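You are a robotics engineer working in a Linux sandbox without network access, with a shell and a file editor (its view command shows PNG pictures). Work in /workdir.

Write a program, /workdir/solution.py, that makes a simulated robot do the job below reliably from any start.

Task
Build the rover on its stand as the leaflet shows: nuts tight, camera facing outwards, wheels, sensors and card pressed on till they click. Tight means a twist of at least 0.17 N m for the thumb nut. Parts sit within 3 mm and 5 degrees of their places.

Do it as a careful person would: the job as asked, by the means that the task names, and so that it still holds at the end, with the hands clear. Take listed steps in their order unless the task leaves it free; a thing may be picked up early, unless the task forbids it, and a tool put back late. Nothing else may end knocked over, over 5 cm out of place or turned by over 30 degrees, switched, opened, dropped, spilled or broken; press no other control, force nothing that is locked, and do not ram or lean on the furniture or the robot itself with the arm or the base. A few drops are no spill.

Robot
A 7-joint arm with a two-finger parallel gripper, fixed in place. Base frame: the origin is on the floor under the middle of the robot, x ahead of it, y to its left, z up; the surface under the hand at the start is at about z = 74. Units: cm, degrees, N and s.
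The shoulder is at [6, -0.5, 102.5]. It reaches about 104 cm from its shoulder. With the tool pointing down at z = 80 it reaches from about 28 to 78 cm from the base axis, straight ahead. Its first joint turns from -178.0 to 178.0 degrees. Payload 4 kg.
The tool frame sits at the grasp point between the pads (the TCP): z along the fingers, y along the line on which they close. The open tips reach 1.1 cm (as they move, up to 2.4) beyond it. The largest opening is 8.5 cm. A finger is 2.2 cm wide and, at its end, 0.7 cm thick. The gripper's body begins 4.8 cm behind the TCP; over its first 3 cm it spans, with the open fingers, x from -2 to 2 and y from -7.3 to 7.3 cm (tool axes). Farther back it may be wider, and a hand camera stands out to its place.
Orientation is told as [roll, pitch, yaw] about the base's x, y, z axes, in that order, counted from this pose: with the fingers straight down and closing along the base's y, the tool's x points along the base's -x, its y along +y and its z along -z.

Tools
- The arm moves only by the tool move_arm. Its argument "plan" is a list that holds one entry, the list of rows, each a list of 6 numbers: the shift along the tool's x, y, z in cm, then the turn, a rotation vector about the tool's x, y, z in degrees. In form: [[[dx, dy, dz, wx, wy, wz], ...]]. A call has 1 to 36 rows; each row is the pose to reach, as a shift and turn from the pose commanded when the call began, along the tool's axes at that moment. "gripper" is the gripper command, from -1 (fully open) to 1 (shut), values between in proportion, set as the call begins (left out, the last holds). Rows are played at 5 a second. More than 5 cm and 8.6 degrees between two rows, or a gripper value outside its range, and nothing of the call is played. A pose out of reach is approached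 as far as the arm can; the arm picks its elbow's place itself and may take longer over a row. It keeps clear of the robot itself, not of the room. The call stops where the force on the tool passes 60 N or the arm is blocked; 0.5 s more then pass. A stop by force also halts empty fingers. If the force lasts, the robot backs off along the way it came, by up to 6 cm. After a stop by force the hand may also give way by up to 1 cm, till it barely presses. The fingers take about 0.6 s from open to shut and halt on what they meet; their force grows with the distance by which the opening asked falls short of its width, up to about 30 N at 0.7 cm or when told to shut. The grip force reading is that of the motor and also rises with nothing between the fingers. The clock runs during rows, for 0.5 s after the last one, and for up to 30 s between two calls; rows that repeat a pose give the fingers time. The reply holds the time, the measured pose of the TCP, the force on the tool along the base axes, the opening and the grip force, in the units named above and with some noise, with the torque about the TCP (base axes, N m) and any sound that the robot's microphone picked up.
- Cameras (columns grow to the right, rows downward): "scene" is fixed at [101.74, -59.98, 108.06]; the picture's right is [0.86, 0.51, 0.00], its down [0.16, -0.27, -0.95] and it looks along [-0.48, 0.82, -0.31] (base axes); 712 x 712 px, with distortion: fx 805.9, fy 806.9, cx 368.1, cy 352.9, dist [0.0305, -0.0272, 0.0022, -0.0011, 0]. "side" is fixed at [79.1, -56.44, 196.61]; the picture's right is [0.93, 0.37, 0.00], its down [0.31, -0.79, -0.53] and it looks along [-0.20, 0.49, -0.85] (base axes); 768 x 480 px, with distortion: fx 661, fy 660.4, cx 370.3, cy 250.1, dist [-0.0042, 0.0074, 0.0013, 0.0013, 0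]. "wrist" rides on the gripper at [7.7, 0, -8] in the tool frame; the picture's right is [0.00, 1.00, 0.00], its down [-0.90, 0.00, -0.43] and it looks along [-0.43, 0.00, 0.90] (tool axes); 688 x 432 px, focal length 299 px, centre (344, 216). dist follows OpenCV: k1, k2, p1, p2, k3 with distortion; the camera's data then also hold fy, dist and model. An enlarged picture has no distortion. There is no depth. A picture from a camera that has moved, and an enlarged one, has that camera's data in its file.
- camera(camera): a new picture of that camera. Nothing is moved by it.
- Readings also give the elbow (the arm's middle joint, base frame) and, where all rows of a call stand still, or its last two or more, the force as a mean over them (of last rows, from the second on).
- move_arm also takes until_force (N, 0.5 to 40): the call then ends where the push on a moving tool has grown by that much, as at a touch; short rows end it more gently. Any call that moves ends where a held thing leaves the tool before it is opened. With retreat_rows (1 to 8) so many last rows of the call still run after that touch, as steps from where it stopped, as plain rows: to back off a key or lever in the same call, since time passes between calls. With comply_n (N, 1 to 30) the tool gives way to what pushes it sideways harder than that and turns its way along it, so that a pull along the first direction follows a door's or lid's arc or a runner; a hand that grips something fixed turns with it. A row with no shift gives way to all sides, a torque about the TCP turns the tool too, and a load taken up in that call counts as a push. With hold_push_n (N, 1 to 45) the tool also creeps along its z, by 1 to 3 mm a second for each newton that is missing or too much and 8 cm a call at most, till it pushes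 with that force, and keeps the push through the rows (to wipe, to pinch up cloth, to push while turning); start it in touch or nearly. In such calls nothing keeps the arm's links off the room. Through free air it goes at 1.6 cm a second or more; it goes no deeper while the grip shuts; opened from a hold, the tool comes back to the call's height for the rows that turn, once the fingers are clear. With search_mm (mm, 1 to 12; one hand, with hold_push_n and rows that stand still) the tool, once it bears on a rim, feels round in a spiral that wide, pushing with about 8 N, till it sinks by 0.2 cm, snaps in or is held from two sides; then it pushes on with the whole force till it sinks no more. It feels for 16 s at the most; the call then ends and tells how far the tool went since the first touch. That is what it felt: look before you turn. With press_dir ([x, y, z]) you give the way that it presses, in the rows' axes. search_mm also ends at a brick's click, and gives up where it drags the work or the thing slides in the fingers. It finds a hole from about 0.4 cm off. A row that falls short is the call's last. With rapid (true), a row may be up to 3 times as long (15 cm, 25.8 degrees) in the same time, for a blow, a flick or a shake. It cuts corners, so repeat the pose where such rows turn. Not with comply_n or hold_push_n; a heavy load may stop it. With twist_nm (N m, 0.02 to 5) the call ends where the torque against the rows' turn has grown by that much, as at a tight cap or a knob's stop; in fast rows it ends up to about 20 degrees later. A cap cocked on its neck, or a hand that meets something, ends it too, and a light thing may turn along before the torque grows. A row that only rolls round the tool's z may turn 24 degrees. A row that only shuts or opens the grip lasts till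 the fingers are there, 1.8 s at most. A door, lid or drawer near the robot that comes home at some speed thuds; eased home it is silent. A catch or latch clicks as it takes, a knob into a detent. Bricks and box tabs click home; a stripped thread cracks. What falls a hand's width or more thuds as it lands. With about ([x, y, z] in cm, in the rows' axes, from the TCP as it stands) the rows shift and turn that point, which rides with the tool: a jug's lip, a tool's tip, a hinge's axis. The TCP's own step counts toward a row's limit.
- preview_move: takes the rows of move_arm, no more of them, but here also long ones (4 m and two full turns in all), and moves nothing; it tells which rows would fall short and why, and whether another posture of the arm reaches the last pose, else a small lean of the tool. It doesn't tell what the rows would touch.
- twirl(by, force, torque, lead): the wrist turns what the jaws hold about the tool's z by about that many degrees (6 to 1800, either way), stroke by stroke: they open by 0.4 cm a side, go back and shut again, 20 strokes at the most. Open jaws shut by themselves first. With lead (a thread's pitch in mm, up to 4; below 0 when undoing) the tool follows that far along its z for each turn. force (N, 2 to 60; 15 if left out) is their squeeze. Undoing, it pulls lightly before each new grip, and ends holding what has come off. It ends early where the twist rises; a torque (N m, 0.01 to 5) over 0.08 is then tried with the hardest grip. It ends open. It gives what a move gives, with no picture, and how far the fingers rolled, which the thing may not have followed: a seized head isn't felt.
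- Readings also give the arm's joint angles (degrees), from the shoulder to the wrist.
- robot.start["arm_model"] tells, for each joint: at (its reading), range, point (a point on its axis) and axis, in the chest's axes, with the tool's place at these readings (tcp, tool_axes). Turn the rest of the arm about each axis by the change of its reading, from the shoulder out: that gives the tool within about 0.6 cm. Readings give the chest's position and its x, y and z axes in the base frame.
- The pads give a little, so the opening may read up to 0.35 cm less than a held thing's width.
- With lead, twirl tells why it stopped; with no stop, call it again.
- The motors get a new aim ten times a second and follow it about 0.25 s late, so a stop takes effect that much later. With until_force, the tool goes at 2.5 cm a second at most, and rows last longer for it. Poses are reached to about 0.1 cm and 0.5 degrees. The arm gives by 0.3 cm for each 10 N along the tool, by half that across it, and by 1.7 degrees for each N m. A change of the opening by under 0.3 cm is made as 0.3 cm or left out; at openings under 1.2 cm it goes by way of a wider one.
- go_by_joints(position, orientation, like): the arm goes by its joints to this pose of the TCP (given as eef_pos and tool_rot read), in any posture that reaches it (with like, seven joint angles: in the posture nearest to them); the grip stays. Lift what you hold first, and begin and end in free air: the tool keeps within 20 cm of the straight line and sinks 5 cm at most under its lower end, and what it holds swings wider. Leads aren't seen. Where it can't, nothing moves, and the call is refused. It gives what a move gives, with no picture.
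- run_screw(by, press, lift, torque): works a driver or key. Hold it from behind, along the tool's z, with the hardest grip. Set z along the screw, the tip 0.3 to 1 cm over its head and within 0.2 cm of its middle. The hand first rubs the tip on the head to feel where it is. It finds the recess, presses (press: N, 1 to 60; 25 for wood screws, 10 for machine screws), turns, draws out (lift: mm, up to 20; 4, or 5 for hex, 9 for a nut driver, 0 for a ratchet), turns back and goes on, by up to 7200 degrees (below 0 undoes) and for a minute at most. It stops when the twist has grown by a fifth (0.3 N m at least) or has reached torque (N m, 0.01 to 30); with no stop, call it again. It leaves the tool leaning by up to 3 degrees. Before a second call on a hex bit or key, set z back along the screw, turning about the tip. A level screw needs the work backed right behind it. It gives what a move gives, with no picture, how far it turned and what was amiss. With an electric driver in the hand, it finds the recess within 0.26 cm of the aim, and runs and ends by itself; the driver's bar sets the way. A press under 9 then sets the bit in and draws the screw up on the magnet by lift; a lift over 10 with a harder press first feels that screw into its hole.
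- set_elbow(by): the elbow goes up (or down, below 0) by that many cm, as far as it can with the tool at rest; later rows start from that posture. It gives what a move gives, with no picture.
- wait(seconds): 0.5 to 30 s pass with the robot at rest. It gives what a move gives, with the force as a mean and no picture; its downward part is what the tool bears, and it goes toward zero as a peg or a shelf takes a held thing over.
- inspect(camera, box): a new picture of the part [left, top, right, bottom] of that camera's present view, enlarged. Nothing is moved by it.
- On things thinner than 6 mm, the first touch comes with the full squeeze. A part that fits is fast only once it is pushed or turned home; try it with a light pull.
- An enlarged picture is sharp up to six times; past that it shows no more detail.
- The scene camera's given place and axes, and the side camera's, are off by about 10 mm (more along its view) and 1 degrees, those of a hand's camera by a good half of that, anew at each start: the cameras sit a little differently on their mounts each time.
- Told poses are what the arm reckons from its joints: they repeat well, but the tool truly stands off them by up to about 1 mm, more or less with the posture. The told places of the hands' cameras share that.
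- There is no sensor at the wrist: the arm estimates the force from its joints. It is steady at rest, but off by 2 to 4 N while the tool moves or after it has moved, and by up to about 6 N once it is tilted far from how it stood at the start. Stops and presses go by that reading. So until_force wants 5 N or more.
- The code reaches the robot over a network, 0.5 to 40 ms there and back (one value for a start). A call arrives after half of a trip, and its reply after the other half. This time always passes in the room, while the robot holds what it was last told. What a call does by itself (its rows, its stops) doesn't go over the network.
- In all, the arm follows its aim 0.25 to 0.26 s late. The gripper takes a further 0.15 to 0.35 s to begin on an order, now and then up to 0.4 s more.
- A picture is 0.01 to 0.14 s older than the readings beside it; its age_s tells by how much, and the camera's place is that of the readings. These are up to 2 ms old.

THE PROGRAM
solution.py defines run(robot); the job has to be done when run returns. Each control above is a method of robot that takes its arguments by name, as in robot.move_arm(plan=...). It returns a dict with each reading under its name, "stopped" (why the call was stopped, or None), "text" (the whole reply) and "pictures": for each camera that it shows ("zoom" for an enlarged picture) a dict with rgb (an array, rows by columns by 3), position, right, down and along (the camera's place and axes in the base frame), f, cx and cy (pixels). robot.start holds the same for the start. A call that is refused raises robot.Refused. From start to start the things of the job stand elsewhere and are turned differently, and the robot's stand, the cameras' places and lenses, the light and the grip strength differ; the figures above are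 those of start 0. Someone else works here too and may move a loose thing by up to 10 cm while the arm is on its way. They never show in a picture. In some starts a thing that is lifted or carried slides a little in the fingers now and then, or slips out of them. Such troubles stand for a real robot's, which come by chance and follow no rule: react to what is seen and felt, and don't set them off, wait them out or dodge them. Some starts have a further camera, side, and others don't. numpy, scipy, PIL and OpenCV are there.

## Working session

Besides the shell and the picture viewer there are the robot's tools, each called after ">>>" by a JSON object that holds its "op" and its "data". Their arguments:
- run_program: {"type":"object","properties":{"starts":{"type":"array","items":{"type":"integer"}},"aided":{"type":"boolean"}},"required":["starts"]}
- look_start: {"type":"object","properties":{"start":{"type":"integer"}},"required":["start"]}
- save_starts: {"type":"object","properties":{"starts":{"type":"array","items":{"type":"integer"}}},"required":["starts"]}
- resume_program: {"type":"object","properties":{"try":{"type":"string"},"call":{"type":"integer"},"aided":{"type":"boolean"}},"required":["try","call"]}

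Start 0 reads:
clock: 0.0
eef_pos: [49.85, 19.11, 100.6]
tool_rot: [0.0, 0.0, 0.0]
contact_force: [0.0, 0.0, 0.0]
ft_torque: [0.0, 0.0, 0.0]
grip_width: 8.51
finger_force: 0.1
joint angles: [-0.9, 30.3, -40.1, 80.8, 19.6, 75.9, 139.9]
elbow: [26.9, -1.0, 139.0]
chest position: [-0.01, 0.01, 102.47]
chest axes: [[1.0, 0.0, 0.0], [0.0, 1.0, 0.0], [0.0, 0.0, 1.0]]
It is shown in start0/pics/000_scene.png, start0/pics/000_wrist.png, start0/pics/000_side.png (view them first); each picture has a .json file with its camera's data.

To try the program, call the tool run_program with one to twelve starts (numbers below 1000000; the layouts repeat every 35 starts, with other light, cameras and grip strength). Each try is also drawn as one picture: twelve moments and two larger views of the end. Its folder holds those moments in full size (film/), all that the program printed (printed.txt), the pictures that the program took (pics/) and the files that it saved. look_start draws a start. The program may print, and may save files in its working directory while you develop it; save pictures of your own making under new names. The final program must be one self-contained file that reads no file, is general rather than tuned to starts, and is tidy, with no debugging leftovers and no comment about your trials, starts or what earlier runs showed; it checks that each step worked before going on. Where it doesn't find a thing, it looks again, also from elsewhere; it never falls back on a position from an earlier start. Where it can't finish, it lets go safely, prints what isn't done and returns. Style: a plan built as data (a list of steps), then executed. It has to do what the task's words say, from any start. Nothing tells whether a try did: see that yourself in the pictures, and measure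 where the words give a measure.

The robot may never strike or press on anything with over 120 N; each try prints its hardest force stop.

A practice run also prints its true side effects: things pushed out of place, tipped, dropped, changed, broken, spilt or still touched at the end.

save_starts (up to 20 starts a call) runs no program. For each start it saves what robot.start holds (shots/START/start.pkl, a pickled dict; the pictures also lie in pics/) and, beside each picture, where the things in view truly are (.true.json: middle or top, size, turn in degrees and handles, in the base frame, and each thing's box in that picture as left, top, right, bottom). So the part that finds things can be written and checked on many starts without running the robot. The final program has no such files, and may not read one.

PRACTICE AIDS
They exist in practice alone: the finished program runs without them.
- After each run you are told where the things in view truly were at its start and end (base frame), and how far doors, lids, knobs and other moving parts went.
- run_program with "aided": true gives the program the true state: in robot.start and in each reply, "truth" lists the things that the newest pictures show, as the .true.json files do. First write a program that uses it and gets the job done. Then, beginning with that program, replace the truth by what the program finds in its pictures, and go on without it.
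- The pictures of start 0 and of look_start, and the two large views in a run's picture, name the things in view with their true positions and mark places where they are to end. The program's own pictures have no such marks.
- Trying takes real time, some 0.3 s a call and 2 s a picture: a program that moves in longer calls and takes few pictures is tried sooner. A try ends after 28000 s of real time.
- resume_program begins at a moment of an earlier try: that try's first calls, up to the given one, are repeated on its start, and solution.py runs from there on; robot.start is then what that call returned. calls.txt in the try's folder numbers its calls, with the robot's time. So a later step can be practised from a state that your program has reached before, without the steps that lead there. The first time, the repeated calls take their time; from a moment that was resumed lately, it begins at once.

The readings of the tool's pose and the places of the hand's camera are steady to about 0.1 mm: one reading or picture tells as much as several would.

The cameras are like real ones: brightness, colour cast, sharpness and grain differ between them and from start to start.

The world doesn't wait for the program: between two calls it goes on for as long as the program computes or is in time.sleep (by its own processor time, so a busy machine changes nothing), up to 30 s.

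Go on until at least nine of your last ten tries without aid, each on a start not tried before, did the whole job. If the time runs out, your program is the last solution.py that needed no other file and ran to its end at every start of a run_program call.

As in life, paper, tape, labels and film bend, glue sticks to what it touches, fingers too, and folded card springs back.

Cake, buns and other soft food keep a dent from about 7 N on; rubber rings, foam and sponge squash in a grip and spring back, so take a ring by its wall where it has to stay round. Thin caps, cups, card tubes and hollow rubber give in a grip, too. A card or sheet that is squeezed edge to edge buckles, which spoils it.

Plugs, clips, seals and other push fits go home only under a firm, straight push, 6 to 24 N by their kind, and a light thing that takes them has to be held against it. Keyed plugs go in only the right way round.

```bash
cd /workdir; ls -laR . | head -50; cat start0/pics/*.json; nproc; free -g; python3 -V
```

```text
.:
total 16
drwxr-xr-x  4 agent agent 4096 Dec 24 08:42 .
drwxr-xr-x 22 root  root  4096 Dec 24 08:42 ..
drwxr-xr-x  2 agent agent 4096 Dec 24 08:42 pics
drwxr-xr-x  3 agent agent 4096 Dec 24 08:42 start0

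./pics:
total 8
drwxr-xr-x 2 agent agent 4096 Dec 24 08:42 .
drwxr-xr-x 4 agent agent 4096 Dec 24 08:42 ..

./start0:
total 12
drwxr-xr-x 3 agent agent 4096 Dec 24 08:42 .
drwxr-xr-x 4 agent agent 4096 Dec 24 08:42 ..
drwxr-xr-x 2 agent agent 4096 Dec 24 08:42 pics

./start0/pics:
total 1668
drwxr-xr-x 2 agent agent   4096 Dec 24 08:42 .
drwxr-xr-x 3 agent agent   4096 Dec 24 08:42 ..
-rw-r--r-- 1 agent agent    275 Jan  1  1970 000_scene.json
-rw-r--r-- 1 agent agent 608702 Jan  1  1970 000_scene.png
-rw-r--r-- 1 agent agent    271 Jan  1  1970 000_side.json
-rw-r--r-- 1 agent agent 573413 Jan  1  1970 000_side.png
-rw-r--r-- 1 agent agent    193 Jan  1  1970 000_wrist.json
-rw-r--r-- 1 agent agent 503680 Jan  1  1970 000_wrist.png
{"position": [101.74, -59.98, 108.06], "right": [0.8629, 0.5054, 0.0], "down": [0.156, -0.2663, -0.9512], "along": [-0.4807, 0.8208, -0.3086], "f": 805.9, "cx": 368.1, "cy": 352.9, "fy": 806.9, "dist": [0.0305, -0.0272, 0.0022, -0.0011, 0], "model": "radial", "age_s": 0.109}{"position": [79.1, -56.44, 196.61], "right": [0.9291, 0.3699, 0.0], "down": [0.3141, -0.789, -0.528], "along": [-0.1953, 0.4905, -0.8493], "f": 661.0, "cx": 370.3, "cy": 250.1, "fy": 660.4, "dist": [-0.0042, 0.0074, 0.0013, 0.0013, 0], "model": "radial", "age_s": 0.069}{"position": [42.23, 19.23, 108.63], "right": [0.0008, 1.0, 0.0008], "down": [0.9025, -0.0011, 0.4306], "along": [0.4306, 0.0004, -0.9025], "f": 299.3, "cx": 344.0, "cy": 216.0, "age_s": 0.036}2
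               total        used        free      shared  buff/cache   available
Mem:               3           0           3           0           0           3
Swap:              0           0           0
Python 3.13.15
```

View /workdir/start0/pics/000_scene.png

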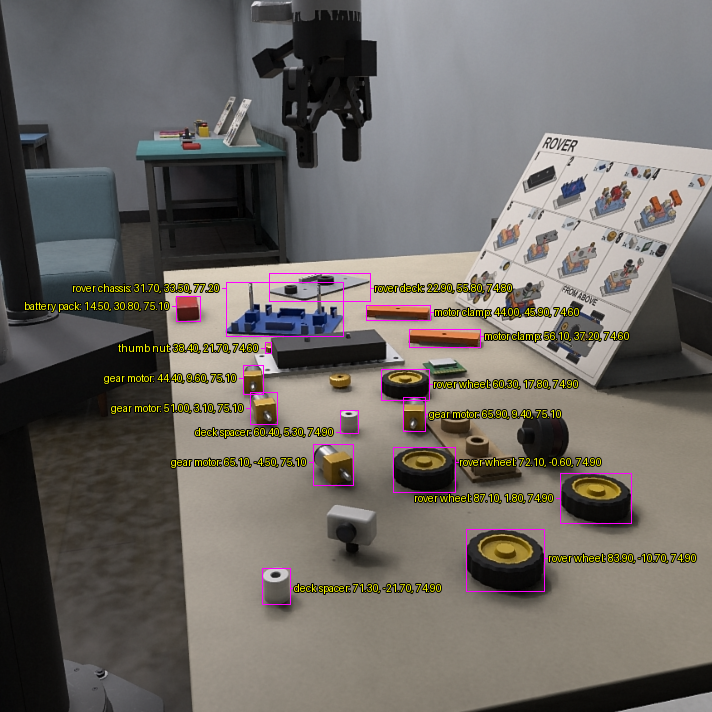

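View /workdir/start0/pics/000_wrist.png

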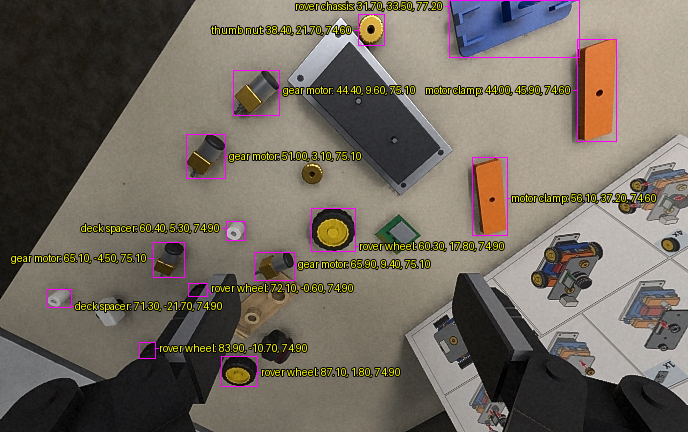

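View /workdir/start0/pics/000_side.png

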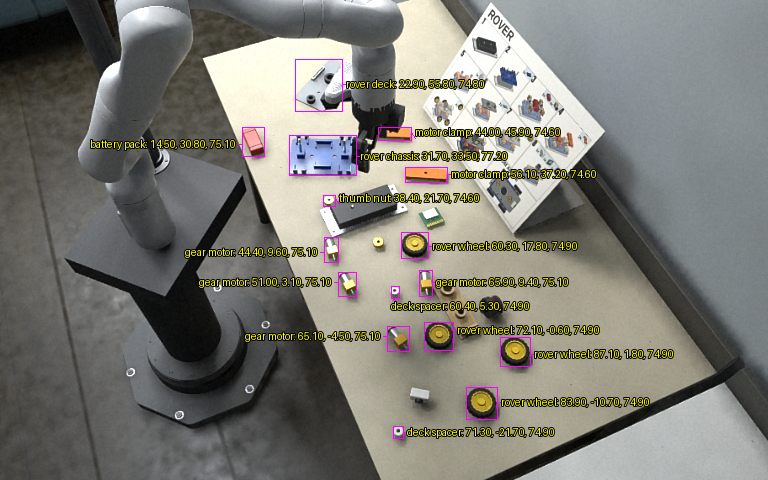

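>>> {"op": "save_starts", "data": {"starts": [0,1,2,3,4,5,6,7,8,9,10,11,12,13,14,15,16,17,18,19]}}

```text
shots/0: start.pkl, pics/000_scene.true.json, pics/000_wrist.true.json, pics/000_side.true.json
shots/1: start.pkl, pics/000_scene.true.json, pics/000_wrist.true.json, pics/000_side.true.json
shots/2: start.pkl, pics/000_scene.true.json, pics/000_wrist.true.json, pics/000_side.true.json
shots/3: start.pkl, pics/000_scene.true.json, pics/000_wrist.true.json, pics/000_side.true.json
shots/4: start.pkl, pics/000_scene.true.json, pics/000_wrist.true.json, pics/000_side.true.json
shots/5: start.pkl, pics/000_scene.true.json, pics/000_wrist.true.json, pics/000_side.true.json
shots/6: start.pkl, pics/000_scene.true.json, pics/000_wrist.true.json, pics/000_side.true.json
shots/7: start.pkl, pics/000_scene.true.json, pics/000_wrist.true.json, pics/000_side.true.json
shots/8: start.pkl, pics/000_scene.true.json, pics/000_wrist.true.json, pics/000_side.true.json
shots/9: start.pkl, pics/000_scene.true.json, pics/000_wrist.true.json, pics/000_side.true.json
shots/10: start.pkl, pics/000_scene.true.json, pics/000_wrist.true.json, pics/000_side.true.json
shots/11: start.pkl, pics/000_scene.true.json, pics/000_wrist.true.json, pics/000_side.true.json
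shots/12: start.pkl, pics/000_scene.true.json, pics/000_wrist.true.json, pics/000_side.true.json
shots/13: start.pkl, pics/000_scene.true.json, pics/000_wrist.true.json, pics/000_side.true.json
shots/14: start.pkl, pics/000_scene.true.json, pics/000_wrist.true.json, pics/000_side.true.json
shots/15: start.pkl, pics/000_scene.true.json, pics/000_wrist.true.json, pics/000_side.true.json
shots/16: start.pkl, pics/000_scene.true.json, pics/000_wrist.true.json, pics/000_side.true.json
shots/17: start.pkl, pics/000_scene.true.json, pics/000_wrist.true.json, pics/000_side.true.json
shots/18: start.pkl, pics/000_scene.true.json, pics/000_wrist.true.json, pics/000_side.true.json
shots/19: start.pkl, pics/000_scene.true.json, pics/000_wrist.true.json, pics/000_side.true.json
```

```bash
cd /workdir; ls -R shots/0; cat shots/0/pics/000_side.true.json; echo; python3 -c "
import pickle
d=pickle.load(open('shots/0/start.pkl','rb'))
for k,v in d.items():
    if k!='pictures': print(k,v)
for k,v in d['pictures'].items(): print(k,{a:(b.shape if a=='rgb' else b) for a,b in v.items()})
"; pip list 2>/dev/null
```

```text
shots/0:
pics
start.pkl

shots/0/pics:
000_scene.json
000_scene.png
000_scene.true.json
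000_side.json
000_side.png
000_side.true.json
000_wrist.json
000_wrist.png
000_wrist.true.json
{"time_s": 0.0, "things": [{"name": "rover chassis", "centre": [31.7, 33.5, 77.2], "size": [10.8, 15.6, 6.4], "yaw": -69.0, "tilt": 0, "foot_top_z": [74.0, 80.4], "box": [289, 135, 356, 175]}, {"name": "gear motor", "centre": [44.4, 9.6, 75.1], "size": [2.2, 2.2, 5.6], "yaw": -52.0, "tilt": 90, "foot_top_z": [74.0, 76.2], "box": [324, 237, 338, 262]}, {"name": "gear motor", "centre": [65.1, -4.5, 75.1], "size": [2.2, 2.2, 5.6], "yaw": -32.0, "tilt": 90, "foot_top_z": [74.0, 76.2], "box": [387, 326, 409, 351]}, {"name": "gear motor", "centre": [51.0, 3.1, 75.1], "size": [2.2, 2.2, 5.6], "yaw": -41.0, "tilt": 90, "foot_top_z": [74.0, 76.2], "box": [338, 272, 356, 296]}, {"name": "gear motor", "centre": [65.9, 9.4, 75.1], "size": [2.2, 2.2, 5.6], "yaw": -65.0, "tilt": 90, "foot_top_z": [74.0, 76.2], "box": [419, 270, 432, 296]}, {"name": "battery pack", "centre": [14.5, 30.8, 75.1], "size": [7.2, 3.3, 2.2], "yaw": 135.0, "tilt": 0, "foot_top_z": [74.0, 76.2], "box": [242, 127, 264, 156]}, {"name": "motor clamp", "centre": [56.1, 37.2, 74.6], "size": [9.6, 2.9, 1.2], "yaw": -163.0, "tilt": 0, "foot_top_z": [74.0, 75.2], "box": [405, 167, 447, 182]}, {"name": "deck spacer", "centre": [60.4, 5.3, 74.9], "size": [1.8, 1.8, 1.8], "yaw": -71.0, "tilt": 0, "foot_top_z": [74.0, 75.8], "box": [391, 286, 399, 298]}, {"name": "motor clamp", "centre": [44.0, 45.9, 74.6], "size": [9.6, 2.9, 1.2], "yaw": 19.0, "tilt": 0, "foot_top_z": [74.0, 75.2], "box": [378, 127, 411, 140]}, {"name": "deck spacer", "centre": [71.3, -21.7, 74.9], "size": [1.8, 1.8, 1.8], "yaw": -93.0, "tilt": 0, "foot_top_z": [74.0, 75.8], "box": [393, 426, 403, 438]}, {"name": "rover deck", "centre": [22.9, 55.8, 74.8], "size":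 [9.2, 17.2, 1.6], "yaw": 170.0, "tilt": 0, "foot_top_z": [74.0, 75.6], "box": [295, 59, 342, 111]}, {"name": "rover wheel", "centre": [60.3, 17.8, 74.9], "size": [5.6, 5.6, 1.8], "yaw": -136.0, "tilt": 0, "foot_top_z": [74.0, 75.8], "box": [401, 232, 428, 258]}, {"name": "rover wheel", "centre": [72.1, -0.6, 74.9], "size": [5.6, 5.6, 1.8], "yaw": -45.0, "tilt": 0, "foot_top_z": [74.0, 75.8], "box": [424, 322, 453, 350]}, {"name": "rover wheel", "centre": [87.1, 1.8, 74.9], "size": [5.6, 5.6, 1.8], "yaw": -168.0, "tilt": 0, "foot_top_z": [74.0, 75.8], "box": [500, 337, 530, 366]}, {"name": "rover wheel", "centre": [83.9, -10.7, 74.9], "size": [5.6, 5.6, 1.8], "yaw": 77.0, "tilt": 0, "foot_top_z": [74.0, 75.8], "box": [466, 387, 497, 419]}, {"name": "thumb nut", "centre": [38.4, 21.7, 74.6], "size": [2.5, 2.5, 1.3], "yaw": 150.0, "tilt": 0, "foot_top_z": [74.0, 75.3], "box": [323, 195, 335, 206]}]}
stopped None
text clock: 0.0
eef_pos: [49.85, 19.11, 100.6]
tool_rot: [0.0, 0.0, 0.0]
contact_force: [0.0, 0.0, 0.0]
ft_torque: [0.0, 0.0, 0.0]
grip_width: 8.51
finger_force: 0.1
joint angles: [-0.9, 30.3, -40.1, 80.8, 19.6, 75.9, 139.9]
elbow: [26.9, -1.0, 139.0]
chest position: [-0.01, 0.01, 102.47]
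chest axes: [[1.0, 0.0, 0.0], [0.0, 1.0, 0.0], [0.0, 0.0, 1.0]]
clock 0.0
eef_pos [49.85, 19.11, 100.6]
tool_rot [0.0, 0.0, 0.0]
contact_force [0.0, 0.0, 0.0]
ft_torque [0.0, 0.0, 0.0]
grip_width 8.51
finger_force 0.1
joint angles [-0.9, 30.3, -40.1, 80.8, 19.6, 75.9, 139.9]
elbow [26.9, -1.0, 139.0]
chest position [-0.01, 0.01, 102.47]
chest axes [[1.0, 0.0, 0.0], [0.0, 1.0, 0.0], [0.0, 0.0, 1.0]]
arm_model {'at': [-0.92, 30.34, -40.11, 80.82, 19.61, 75.9, 139.92], 'range': [[-175.0, 175.0], [-126.0, 126.0], [-175.0, 175.0], [2.0, 145.0], [-175.0, 175.0], [-117.0, 117.0], [-175.0, 175.0]], 'point': [[6.0, 0.0, -12.84], [5.99, -0.54, 0.0], [16.61, -1.35, 18.16], [26.89, -1.02, 36.52], [42.01, 12.48, 31.65], [49.86, 19.11, 29.07], [49.85, 19.12, 12.32]], 'axis': [[0.0, 0.0, 1.0], [0.0161, 0.9999, 0.0], [-0.5051, 0.0081, -0.863], [-0.5437, 0.7736, 0.3255], [-0.7423, -0.6242, 0.2437], [-0.6436, 0.7654, 0.0], [0.0, 0.0, 1.0]], 'slides': [False, False, False, False, False, False, False], 'tcp': [49.85, 19.12, -1.88], 'tool_axes': [[-1.0, 0.0004, 0.0], [0.0004, 1.0, 0.0], [0.0, 0.0, -1.0]]}
scene {'position': array([101.74, -59.98, 108.06]), 'right': array([0.8629, 0.5054, 0.    ]), 'down': array([ 0.156 , -0.2663, -0.9512]), 'along': array([-0.4807,  0.8208, -0.3086]), 'f': 805.9, 'cx': 368.1, 'cy': 352.9, 'fy': 806.9, 'dist': array([ 0.0305, -0.0272,  0.0022, -0.0011,  0.    ]), 'model': 'radial', 'age_s': 0.109, 'rgb': (712, 712, 3)}
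wrist {'position': array([ 42.23,  19.23, 108.63]), 'right': array([8.e-04, 1.e+00, 8.e-04]), 'down': array([ 0.9025, -0.0011,  0.4306]), 'along': array([ 4.306e-01,  4.000e-04, -9.025e-01]), 'f': 299.3, 'cx': 344.0, 'cy': 216.0, 'age_s': 0.036, 'rgb': (432, 688, 3)}
side {'position': array([ 79.1 , -56.44, 196.61]), 'right': array([0.9291, 0.3699, 0.    ]), 'down': array([ 0.3141, -0.789 , -0.528 ]), 'along': array([-0.1953,  0.4905, -0.8493]), 'f': 661.0, 'cx': 370.3, 'cy': 250.1, 'fy': 660.4, 'dist': array([-0.0042,  0.0074,  0.0013,  0.0013,  0.    ]), 'model': 'radial', 'age_s': 0.069, 'rgb': (480, 768, 3)}
```

>>> {"op": "save_starts", "data": {"starts": [20,21,22,23,24,25,26,27,28,29,30,31,32,33,34]}}

```text
shots/20: start.pkl, pics/000_scene.true.json, pics/000_wrist.true.json, pics/000_side.true.json
shots/21: start.pkl, pics/000_scene.true.json, pics/000_wrist.true.json, pics/000_side.true.json
shots/22: start.pkl, pics/000_scene.true.json, pics/000_wrist.true.json, pics/000_side.true.json
shots/23: start.pkl, pics/000_scene.true.json, pics/000_wrist.true.json, pics/000_side.true.json
shots/24: start.pkl, pics/000_scene.true.json, pics/000_wrist.true.json, pics/000_side.true.json
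shots/25: start.pkl, pics/000_scene.true.json, pics/000_wrist.true.json, pics/000_side.true.json
shots/26: start.pkl, pics/000_scene.true.json, pics/000_wrist.true.json, pics/000_side.true.json
shots/27: start.pkl, pics/000_scene.true.json, pics/000_wrist.true.json, pics/000_side.true.json
shots/28: start.pkl, pics/000_scene.true.json, pics/000_wrist.true.json, pics/000_side.true.json
shots/29: start.pkl, pics/000_scene.true.json, pics/000_wrist.true.json, pics/000_side.true.json
shots/30: start.pkl, pics/000_scene.true.json, pics/000_wrist.true.json, pics/000_side.true.json
shots/31: start.pkl, pics/000_scene.true.json, pics/000_wrist.true.json, pics/000_side.true.json
shots/32: start.pkl, pics/000_scene.true.json, pics/000_wrist.true.json, pics/000_side.true.json
shots/33: start.pkl, pics/000_scene.true.json, pics/000_wrist.true.json, pics/000_side.true.json
shots/34: start.pkl, pics/000_scene.true.json, pics/000_wrist.true.json, pics/000_side.true.json
```

```bash
cd /workdir; python3 -c "
import numpy, scipy, PIL, cv2; print(numpy.__version__, scipy.__version__, PIL.__version__, cv2.__version__)
import importlib
for m in ['torch','sklearn','numba','matplotlib','skimage','mujoco']:
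    try: importlib.import_module(m); print(m,'ok')
    except Exception as e: print(m,'no')
"; which gcc g++ cc clang; python3 -c "
import json,glob,pickle
for s in range(20):
    d=pickle.load(open(f'shots/{s}/start.pkl','rb'))
    th={}
    for f in glob.glob(f'shots/{s}/pics/*.true.json'):
        for t in json.load(open(f))['things']:
            th[(t['name'],tuple(t['centre']))]=t
    print(s,d['eef_pos'],d['tool_rot'],d['chest position'],list(d['pictures']))
    if s<4:
      for k in sorted(th): t=th[k]; print('   ',{a:b for a,b in t.items() if a!='box'})
"
```

```text
2.3.5 1.16.1 12.3.0 4.12.0
torch no
sklearn no
numba no
matplotlib no
skimage no
mujoco ok
0 [49.85, 19.11, 100.6] [0.0, 0.0, 0.0] [-0.01, 0.01, 102.47] ['scene', 'wrist', 'side']
    {'name': 'battery pack', 'centre': [14.5, 30.8, 75.1], 'size': [7.2, 3.3, 2.2], 'yaw': 135.0, 'tilt': 0, 'foot_top_z': [74.0, 76.2]}
    {'name': 'deck spacer', 'centre': [60.4, 5.3, 74.9], 'size': [1.8, 1.8, 1.8], 'yaw': -71.0, 'tilt': 0, 'foot_top_z': [74.0, 75.8]}
    {'name': 'deck spacer', 'centre': [71.3, -21.7, 74.9], 'size': [1.8, 1.8, 1.8], 'yaw': -93.0, 'tilt': 0, 'foot_top_z': [74.0, 75.8]}
    {'name': 'gear motor', 'centre': [44.4, 9.6, 75.1], 'size': [2.2, 2.2, 5.6], 'yaw': -52.0, 'tilt': 90, 'foot_top_z': [74.0, 76.2]}
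    {'name': 'gear motor', 'centre': [51.0, 3.1, 75.1], 'size': [2.2, 2.2, 5.6], 'yaw': -41.0, 'tilt': 90, 'foot_top_z': [74.0, 76.2]}
    {'name': 'gear motor', 'centre': [65.1, -4.5, 75.1], 'size': [2.2, 2.2, 5.6], 'yaw': -32.0, 'tilt': 90, 'foot_top_z': [74.0, 76.2]}
    {'name': 'gear motor', 'centre': [65.9, 9.4, 75.1], 'size': [2.2, 2.2, 5.6], 'yaw': -65.0, 'tilt': 90, 'foot_top_z': [74.0, 76.2]}
    {'name': 'motor clamp', 'centre': [44.0, 45.9, 74.6], 'size': [9.6, 2.9, 1.2], 'yaw': 19.0, 'tilt': 0, 'foot_top_z': [74.0, 75.2]}
    {'name': 'motor clamp', 'centre': [56.1, 37.2, 74.6], 'size': [9.6, 2.9, 1.2], 'yaw': -163.0, 'tilt': 0, 'foot_top_z': [74.0, 75.2]}
    {'name': 'rover chassis', 'centre': [31.7, 33.5, 77.2], 'size': [10.8, 15.6, 6.4], 'yaw': -69.0, 'tilt': 0, 'foot_top_z': [74.0, 80.4]}
    {'name': 'rover deck', 'centre': [22.9, 55.8, 74.8], 'size': [9.2, 17.2, 1.6], 'yaw': 170.0, 'tilt': 0, 'foot_top_z': [74.0, 75.6]}
    {'name': 'rover wheel', 'centre': [60.3, 17.8, 74.9], 'size': [5.6, 5.6, 1.8], 'yaw': -136.0, 'tilt': 0, 'foot_top_z': [74.0, 75.8]}
    {'name': 'rover wheel', 'centre': [72.1, -0.6, 74.9], 'size': [5.6, 5.6, 1.8], 'yaw': -45.0, 'tilt': 0, 'foot_top_z': [74.0, 75.8]}
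    {'name': 'rover wheel', 'centre': [83.9, -10.7, 74.9], 'size': [5.6, 5.6, 1.8], 'yaw': 77.0, 'tilt': 0, 'foot_top_z': [74.0, 75.8]}
    {'name': 'rover wheel', 'centre': [87.1, 1.8, 74.9], 'size': [5.6, 5.6, 1.8], 'yaw': -168.0, 'tilt': 0, 'foot_top_z': [74.0, 75.8]}
    {'name': 'thumb nut', 'centre': [38.4, 21.7, 74.6], 'size': [2.5, 2.5, 1.3], 'yaw': 150.0, 'tilt': 0, 'foot_top_z': [74.0, 75.3]}
1 [49.29, 5.2, 99.9] [0.0, 0.0, 0.0] [-0.01, -0.01, 102.47] ['scene', 'wrist', 'side']
    {'name': 'battery pack', 'centre': [15.1, 48.9, 75.1], 'size': [7.2, 3.3, 2.2], 'yaw': -167.0, 'tilt': 0, 'foot_top_z': [74.0, 76.2]}
    {'name': 'deck spacer', 'centre': [58.5, -5.8, 74.9], 'size': [1.8, 1.8, 1.8], 'yaw': 136.0, 'tilt': 0, 'foot_top_z': [74.0, 75.8]}
    {'name': 'deck spacer', 'centre': [84.1, 0.6, 74.9], 'size': [1.8, 1.8, 1.8], 'yaw': 97.0, 'tilt': 0, 'foot_top_z': [74.0, 75.8]}
    {'name': 'gear motor', 'centre': [48.3, 13.5, 75.1], 'size': [2.2, 2.2, 5.6], 'yaw': -61.0, 'tilt': 90, 'foot_top_z': [74.0, 76.2]}
    {'name': 'gear motor', 'centre': [52.4, 2.0, 75.1], 'size': [2.2, 2.2, 5.6], 'yaw': -66.0, 'tilt': 90, 'foot_top_z': [74.0, 76.2]}
    {'name': 'gear motor', 'centre': [55.5, 20.4, 75.1], 'size': [2.2, 2.2, 5.6], 'yaw': -35.0, 'tilt': 90, 'foot_top_z': [74.0, 76.2]}
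    {'name': 'gear motor', 'centre': [61.2, 11.6, 75.1], 'size': [2.2, 2.2, 5.6], 'yaw': -14.0, 'tilt': 90, 'foot_top_z': [74.0, 76.2]}
    {'name': 'motor clamp', 'centre': [39.5, 47.5, 74.6], 'size': [9.6, 2.9, 1.2], 'yaw': -30.0, 'tilt': 0, 'foot_top_z': [74.0, 75.2]}
    {'name': 'motor clamp', 'centre': [62.1, 37.2, 74.6], 'size': [9.6, 2.9, 1.2], 'yaw': 28.0, 'tilt': 0, 'foot_top_z': [74.0, 75.2]}
    {'name': 'rover chassis', 'centre': [26.7, 35.5, 77.2], 'size': [10.8, 15.6, 6.4], 'yaw': -176.0, 'tilt': 0, 'foot_top_z': [74.0, 80.4]}
    {'name': 'rover deck', 'centre': [39.3, 69.9, 74.8], 'size': [9.2, 17.2, 1.6], 'yaw': 102.0, 'tilt': 0, 'foot_top_z': [74.0, 75.6]}
    {'name': 'rover wheel', 'centre': [64.1, 2.4, 74.9], 'size': [5.6, 5.6, 1.8], 'yaw': -121.0, 'tilt': 0, 'foot_top_z': [74.0, 75.8]}
    {'name': 'rover wheel', 'centre': [74.8, -10.2, 74.9], 'size': [5.6, 5.6, 1.8], 'yaw': 171.0, 'tilt': 0, 'foot_top_z': [74.0, 75.8]}
    {'name': 'rover wheel', 'centre': [77.3, 4.3, 74.9], 'size': [5.6, 5.6, 1.8], 'yaw': 134.0, 'tilt': 0, 'foot_top_z': [74.0, 75.8]}
    {'name': 'rover wheel', 'centre': [90.0, 7.9, 74.9], 'size': [5.6, 5.6, 1.8], 'yaw': 161.0, 'tilt': 0, 'foot_top_z': [74.0, 75.8]}
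    {'name': 'thumb nut', 'centre': [37.1, 18.5, 74.6], 'size': [2.5, 2.5, 1.3], 'yaw': 57.0, 'tilt': 0, 'foot_top_z': [74.0, 75.3]}
2 [46.04, 0.03, 101.75] [0.0, -0.2, -0.1] [-0.02, -0.03, 102.46] ['scene', 'wrist', 'side']
    {'name': 'battery pack', 'centre': [21.0, 60.9, 75.1], 'size': [7.2, 3.3, 2.2], 'yaw': -15.0, 'tilt': 0, 'foot_top_z': [74.0, 76.2]}
    {'name': 'deck spacer', 'centre': [73.1, 21.5, 74.9], 'size': [1.8, 1.8, 1.8], 'yaw': 97.0, 'tilt': 0, 'foot_top_z': [74.0, 75.8]}
    {'name': 'deck spacer', 'centre': [78.8, 4.3, 74.9], 'size': [1.8, 1.8, 1.8], 'yaw': -13.0, 'tilt': 0, 'foot_top_z': [74.0, 75.8]}
    {'name': 'gear motor', 'centre': [54.4, 7.0, 75.1], 'size': [2.2, 2.2, 5.6], 'yaw': -67.0, 'tilt': 90, 'foot_top_z': [74.0, 76.2]}
    {'name': 'gear motor', 'centre': [62.1, 9.4, 75.1], 'size': [2.2, 2.2, 5.6], 'yaw': -45.0, 'tilt': 90, 'foot_top_z': [74.0, 76.2]}
    {'name': 'gear motor', 'centre': [62.4, 19.6, 75.1], 'size': [2.2, 2.2, 5.6], 'yaw': -41.0, 'tilt': 90, 'foot_top_z': [74.0, 76.2]}
    {'name': 'gear motor', 'centre': [63.1, 0.5, 75.1], 'size': [2.2, 2.2, 5.6], 'yaw': -66.0, 'tilt': 90, 'foot_top_z': [74.0, 76.2]}
    {'name': 'motor clamp', 'centre': [52.0, 51.7, 74.6], 'size': [9.6, 2.9, 1.2], 'yaw': 151.0, 'tilt': 0, 'foot_top_z': [74.0, 75.2]}
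    {'name': 'motor clamp', 'centre': [58.0, 40.7, 74.6], 'size': [9.6, 2.9, 1.2], 'yaw': 6.0, 'tilt': 0, 'foot_top_z': [74.0, 75.2]}
    {'name': 'rover chassis', 'centre': [38.2, 35.9, 77.2], 'size': [10.8, 15.6, 6.4], 'yaw': -107.0, 'tilt': 0, 'foot_top_z': [74.0, 80.4]}
    {'name': 'rover deck', 'centre': [32.6, 56.4, 74.8], 'size': [9.2, 17.2, 1.6], 'yaw': -37.0, 'tilt': 0, 'foot_top_z': [74.0, 75.6]}
    {'name': 'rover wheel', 'centre': [47.5, 13.4, 74.9], 'size': [5.6, 5.6, 1.8], 'yaw': -106.0, 'tilt': 0, 'foot_top_z': [74.0, 75.8]}
    {'name': 'rover wheel', 'centre': [78.1, -9.7, 74.9], 'size': [5.6, 5.6, 1.8], 'yaw': -113.0, 'tilt': 0, 'foot_top_z': [74.0, 75.8]}
    {'name': 'rover wheel', 'centre': [86.3, 22.7, 74.9], 'size': [5.6, 5.6, 1.8], 'yaw': -47.0, 'tilt': 0, 'foot_top_z': [74.0, 75.8]}
    {'name': 'rover wheel', 'centre': [87.6, 0.8, 74.9], 'size': [5.6, 5.6, 1.8], 'yaw': -157.0, 'tilt': 0, 'foot_top_z': [74.0, 75.8]}
    {'name': 'thumb nut', 'centre': [67.0, 24.8, 74.6], 'size': [2.5, 2.5, 1.3], 'yaw': 96.0, 'tilt': 0, 'foot_top_z': [74.0, 75.3]}
3 [44.4, 11.86, 102.73] [-0.1, 0.0, 0.1] [-0.01, 0.01, 102.47] ['scene', 'wrist', 'side']
    {'name': 'battery pack', 'centre': [25.9, 65.0, 75.1], 'size': [7.2, 3.3, 2.2], 'yaw': -142.0, 'tilt': 0, 'foot_top_z': [74.0, 76.2]}
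    {'name': 'deck spacer', 'centre': [83.0, 6.6, 74.9], 'size': [1.8, 1.8, 1.8], 'yaw': 60.0, 'tilt': 0, 'foot_top_z': [74.0, 75.8]}
    {'name': 'deck spacer', 'centre': [83.9, -12.4, 74.9], 'size': [1.8, 1.8, 1.8], 'yaw': 132.0, 'tilt': 0, 'foot_top_z': [74.0, 75.8]}
    {'name': 'gear motor', 'centre': [56.7, 3.2, 75.1], 'size': [2.2, 2.2, 5.6], 'yaw': -34.0, 'tilt': 90, 'foot_top_z': [74.0, 76.2]}
    {'name': 'gear motor', 'centre': [61.8, 18.6, 75.1], 'size': [2.2, 2.2, 5.6], 'yaw': -26.0, 'tilt': 90, 'foot_top_z': [74.0, 76.2]}
    {'name': 'gear motor', 'centre': [63.9, 6.4, 75.1], 'size': [2.2, 2.2, 5.6], 'yaw': -53.0, 'tilt': 90, 'foot_top_z': [74.0, 76.2]}
    {'name': 'gear motor', 'centre': [69.6, 21.4, 75.1], 'size': [2.2, 2.2, 5.6], 'yaw': -29.0, 'tilt': 90, 'foot_top_z': [74.0, 76.2]}
    {'name': 'motor clamp', 'centre': [54.1, 54.0, 74.6], 'size': [9.6, 2.9, 1.2], 'yaw': 163.0, 'tilt': 0, 'foot_top_z': [74.0, 75.2]}
    {'name': 'motor clamp', 'centre': [67.7, 30.3, 74.6], 'size': [9.6, 2.9, 1.2], 'yaw': -137.0, 'tilt': 0, 'foot_top_z': [74.0, 75.2]}
    {'name': 'rover chassis', 'centre': [43.6, 39.2, 77.2], 'size': [10.8, 15.6, 6.4], 'yaw': 16.0, 'tilt': 0, 'foot_top_z': [74.0, 80.4]}
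    {'name': 'rover deck', 'centre': [36.6, 59.8, 74.8], 'size': [9.2, 17.2, 1.6], 'yaw': -39.0, 'tilt': 0, 'foot_top_z': [74.0, 75.6]}
    {'name': 'rover wheel', 'centre': [73.4, 11.2, 74.9], 'size': [5.6, 5.6, 1.8], 'yaw': -126.0, 'tilt': 0, 'foot_top_z': [74.0, 75.8]}
    {'name': 'rover wheel', 'centre': [78.7, -0.6, 74.9], 'size': [5.6, 5.6, 1.8], 'yaw': 172.0, 'tilt': 0, 'foot_top_z': [74.0, 75.8]}
    {'name': 'rover wheel', 'centre': [82.4, 29.3, 74.9], 'size': [5.6, 5.6, 1.8], 'yaw': -130.0, 'tilt': 0, 'foot_top_z': [74.0, 75.8]}
    {'name': 'rover wheel', 'centre': [90.3, 5.7, 74.9], 'size': [5.6, 5.6, 1.8], 'yaw': 129.0, 'tilt': 0, 'foot_top_z': [74.0, 75.8]}
    {'name': 'thumb nut', 'centre': [53.2, 13.1, 74.6], 'size': [2.5, 2.5, 1.3], 'yaw': -172.0, 'tilt': 0, 'foot_top_z': [74.0, 75.3]}
4 [51.47, -17.3, 103.63] [0.0, 0.1, -0.1] [0.0, 0.0, 102.48] ['scene', 'wrist', 'side']
5 [23.22, 41.9, 106.19] [0.0, 0.0, 0.1] [0.01, -0.0, 102.49] ['scene', 'wrist', 'side']
6 [46.01, 1.48, 102.44] [0.1, -0.1, 0.0] [-0.01, 0.01, 102.48] ['scene', 'wrist', 'side']
7 [8.04, 42.08, 103.58] [0.1, -0.1, 0.2] [-0.0, -0.01, 102.5] ['scene', 'wrist', 'side']
8 [11.38, 41.61, 99.79] [0.0, 0.0, 0.0] [0.01, 0.01, 102.48] ['scene', 'wrist', 'side']
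9 [42.35, 8.58, 107.88] [0.0, 0.1, 0.1] [-0.0, -0.01, 102.5] ['scene', 'wrist', 'side']
10 [48.98, 23.52, 98.95] [0.0, 0.0, 0.0] [0.01, -0.01, 102.48] ['scene', 'wrist', 'side']
11 [47.65, 16.53, 106.3] [0.0, 0.0, 0.0] [-0.01, 0.0, 102.48] ['scene', 'wrist', 'side']
12 [32.47, 32.62, 100.91] [0.1, -0.1, 0.0] [-0.01, 0.02, 102.47] ['scene', 'wrist', 'side']
13 [44.73, -19.06, 107.84] [-0.3, 0.1, -0.1] [-0.01, -0.01, 102.49] ['scene', 'wrist', 'side']
14 [15.08, 43.47, 102.24] [0.1, 0.0, 0.0] [-0.01, -0.01, 102.48] ['scene', 'wrist', 'side']
15 [45.93, 1.6, 106.95] [0.0, 0.0, 0.0] [0.0, -0.0, 102.46] ['scene', 'wrist', 'side']
16 [14.89, 43.5, 106.17] [0.0, 0.0, 0.0] [-0.0, 0.0, 102.49] ['scene', 'wrist', 'side']
17 [41.59, 10.98, 103.31] [0.1, -0.1, 0.0] [0.01, 0.01, 102.47] ['scene', 'wrist', 'side']
18 [51.08, -18.52, 100.84] [0.0, 0.0, 0.0] [-0.01, -0.0, 102.48] ['scene', 'wrist', 'side']
19 [54.36, 0.84, 100.6] [0.0, 0.1, 0.0] [0.01, 0.0, 102.46] ['scene', 'wrist', 'side']which: no gcc in (/usr/local/sbin:/usr/local/bin:/usr/sbin:/usr/bin:/sbin:/bin)
which: no g++ in (/usr/local/sbin:/usr/local/bin:/usr/sbin:/usr/bin:/sbin:/bin)
which: no cc in (/usr/local/sbin:/usr/local/bin:/usr/sbin:/usr/bin:/sbin:/bin)
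which: no clang in (/usr/local/sbin:/usr/local/bin:/usr/sbin:/usr/bin:/sbin:/bin)
```

```bash
cd /workdir; mkdir -p dev; cat > dev/mont.py <<'E'
import sys, cv2, numpy as np
def mont(files, cols, out, scale=1.0, labels=None):
    ims=[cv2.imread(f) if isinstance(f,str) else f for f in files]
    ims=[cv2.resize(i,None,fx=scale,fy=scale,interpolation=cv2.INTER_AREA if scale<1 else cv2.INTER_CUBIC) for i in ims]
    h=max(i.shape[0] for i in ims); w=max(i.shape[1] for i in ims)
    rows=(len(ims)+cols-1)//cols
    M=np.zeros((rows*h,cols*w,3),np.uint8)
    for k,i in enumerate(ims):
        r,c=divmod(k,cols); M[r*h:r*h+i.shape[0],c*w:c*w+i.shape[1]]=i
        lab=labels[k] if labels else (files[k][-28:] if isinstance(files[k],str) else str(k))
        cv2.putText(M,str(lab),(c*w+3,r*h+14),0,0.45,(0,255,255),1)
    cv2.imwrite(out,M)
if __name__=='__main__':
    mont(sys.argv[4:],int(sys.argv[1]),sys.argv[2],float(sys.argv[3]))
E
python3 dev/mont.py 3 /tmp/m.png 0.8 shots/{1,2,3,4,5,6,7,8,9}/pics/000_side.png
python3 dev/mont.py 3 /tmp/m2.png 0.8 shots/{1,2,3,4,5,6}/pics/000_scene.png
```

```text
(no output)
```

View /tmp/m.png

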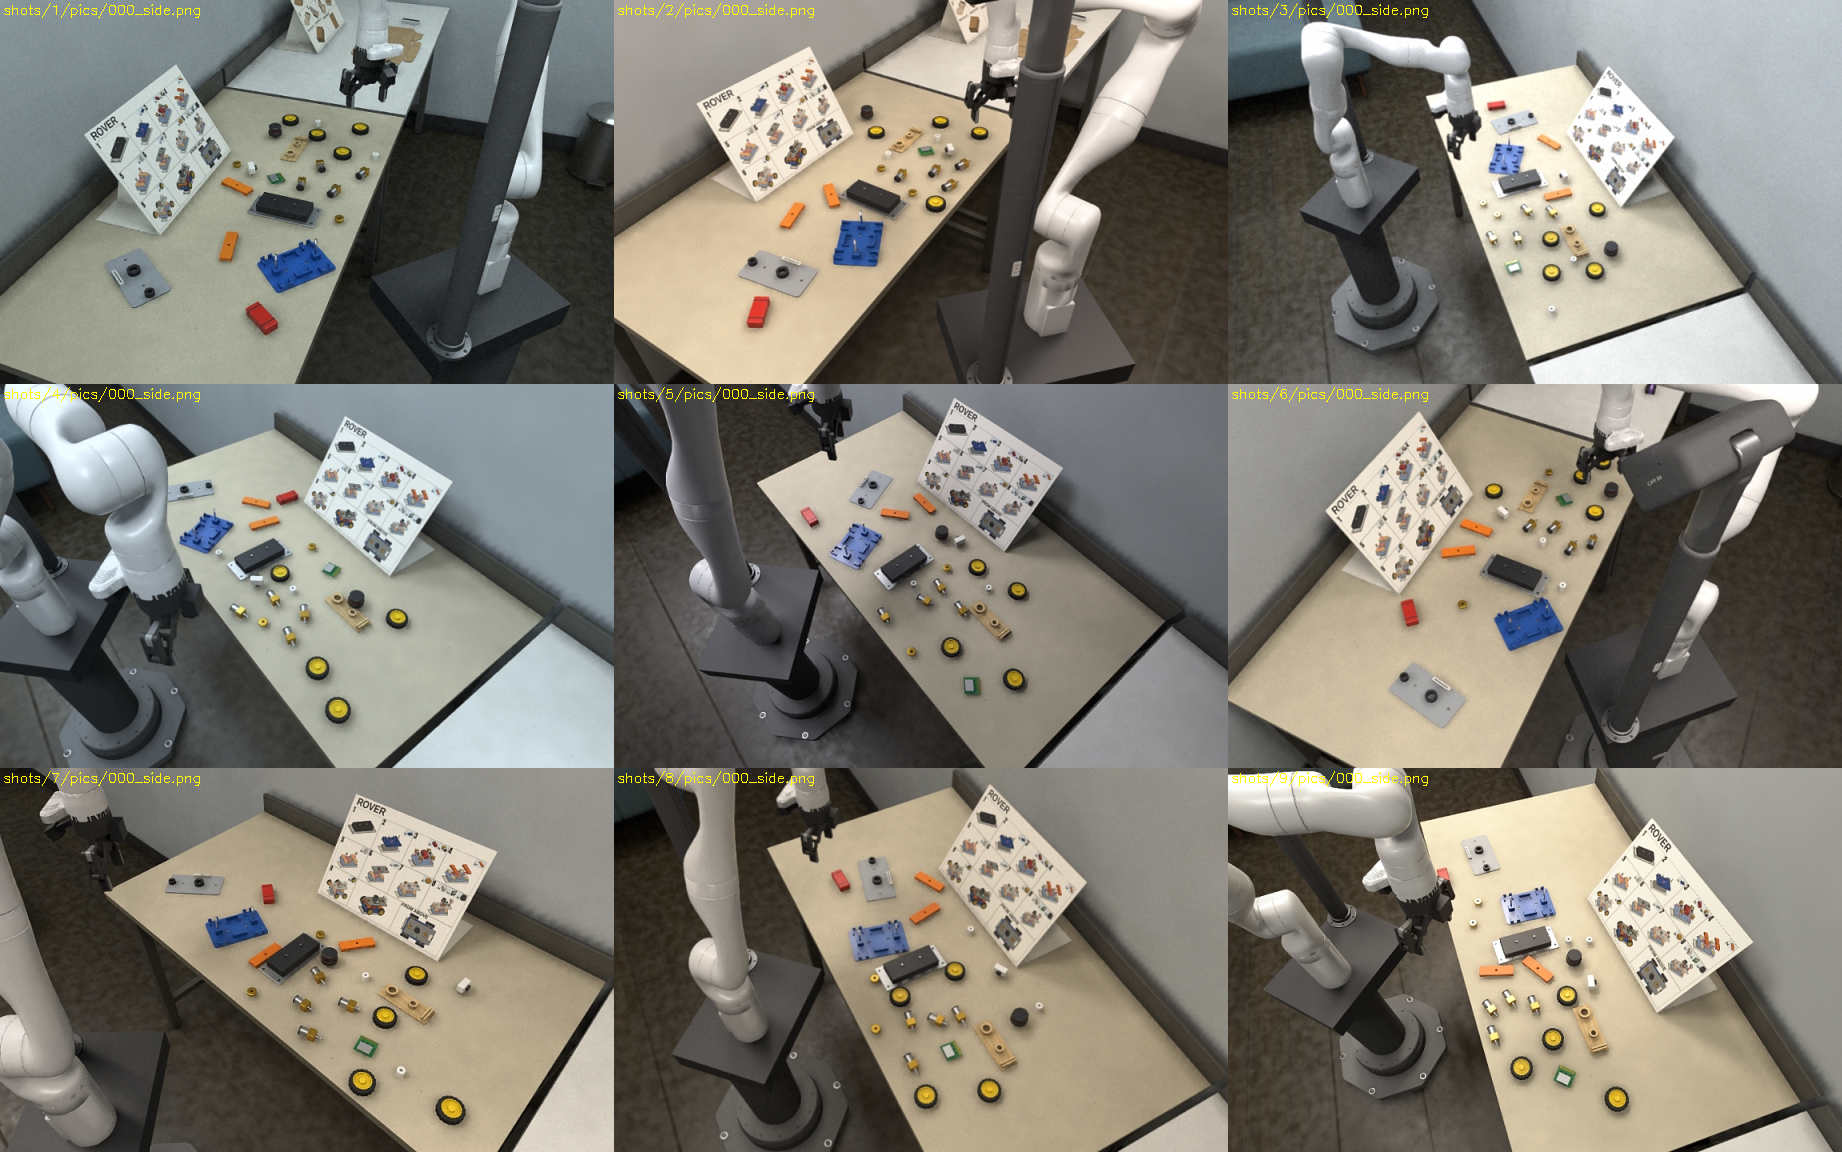

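View /tmp/m2.png

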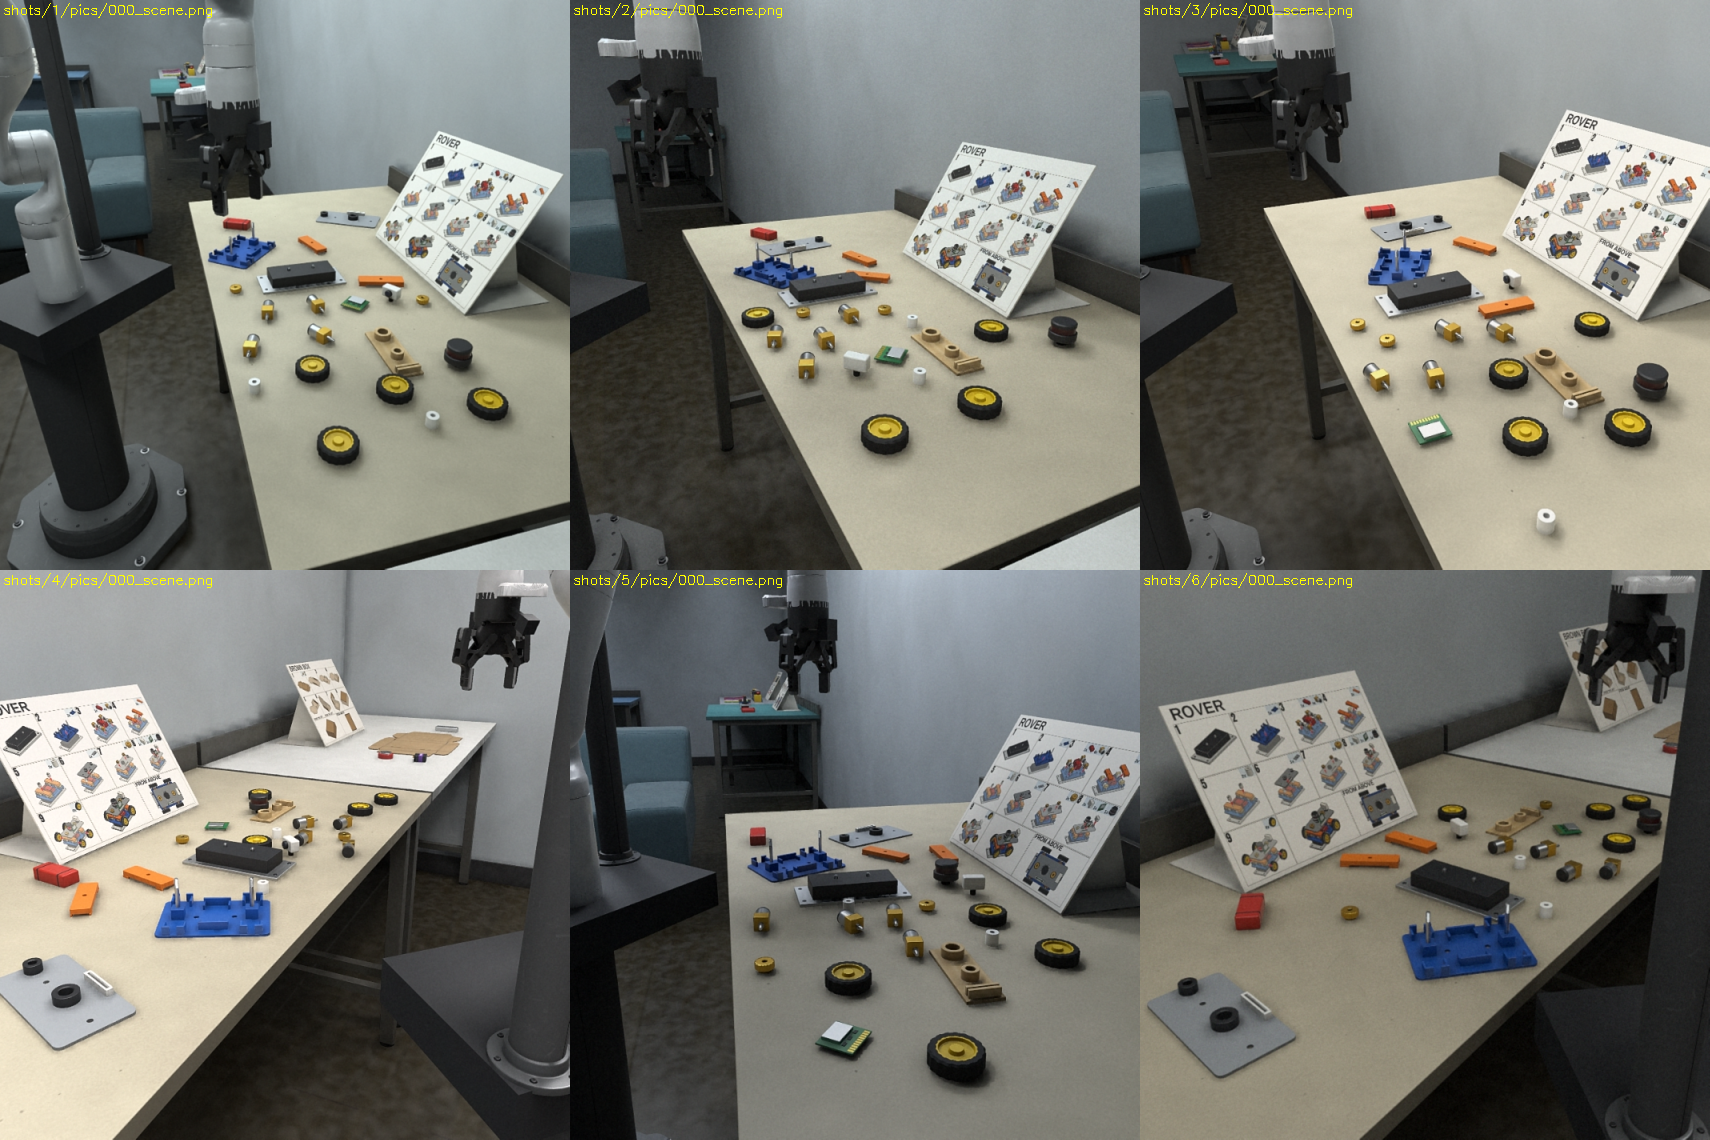

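```bash
cd /workdir; cat > dev/base0.py <<'E'
import numpy as np, cv2, json, pickle, time
from scipy.spatial.transform import Rotation as Rot
R0=np.diag([-1.,1,-1])
def rot_of(r): return Rot.from_euler('xyz',r['tool_rot'],degrees=True).as_matrix()@R0
def down(yaw,pitch=0,roll=0): return Rot.from_euler('xyz',[roll,pitch,yaw],degrees=True).as_matrix()@R0
class Arm:
    def __init__(s,robot):
        s.robot=robot; s.r=robot.start; s.p=np.array(s.r['eef_pos']); s.R=rot_of(s.r)
    def go(s,p=None,R=None,step=4.5,ang=8,hold=0,**kw):
        p=s.p if p is None else np.array(p,float); R=s.R if R is None else R
        d=s.R.T@(p-s.p); w=Rot.from_matrix(s.R.T@R).as_rotvec(degrees=True)
        n=max(1,int(np.ceil(max(np.linalg.norm(d)/step,np.linalg.norm(w)/ang))))
        rows=[[float(v) for v in np.r_[d,w]*min(k+1,n)/n] for k in range(n+hold)]
        s.r=s.robot.move_arm(plan=[rows],**kw)
        s.p,s.R=p,R
        if s.r['stopped']:
            s.p=np.array(s.r['eef_pos']); s.R=rot_of(s.r)
        return s.r
def save(name,pic):
    cv2.imwrite(name+'.png',pic['rgb'][...,::-1])
E
cat dev/base0.py > solution.py; cat >> solution.py <<'E'
def run(robot):
    print([a for a in dir(robot) if not a.startswith('_')])
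    a=Arm(robot)
    t=time.time()
    r=robot.inspect(camera='scene',box=[20,110,360,410]); print(r['text'], {k:(v.shape if k=='rgb' else v) for k,v in r['pictures']['zoom'].items()}, time.time()-t)
    print(r.keys())
    for t in robot.start.get('truth',[]): print(t)
    r=a.go([48,28,100],down(35,-25)); print(r['text'],r.keys(),r['pictures'].keys())
    r=robot.camera(camera='wrist'); print(r['text'],r.keys())
    for t in r.get('truth',[]): print(t)
    for b in [[150,0,540,280],[200,0,350,100],[340,0,490,100],[200,80,350,180],[340,80,490,180],[200,160,350,260],[340,160,490,260]]:
        t=time.time()
        r=robot.inspect(camera='wrist',box=b); print(r['text'], {k:(v.shape if k=='rgb' else v) for k,v in r['pictures']['zoom'].items()}, time.time()-t)
E
```

```text
(no output)
```

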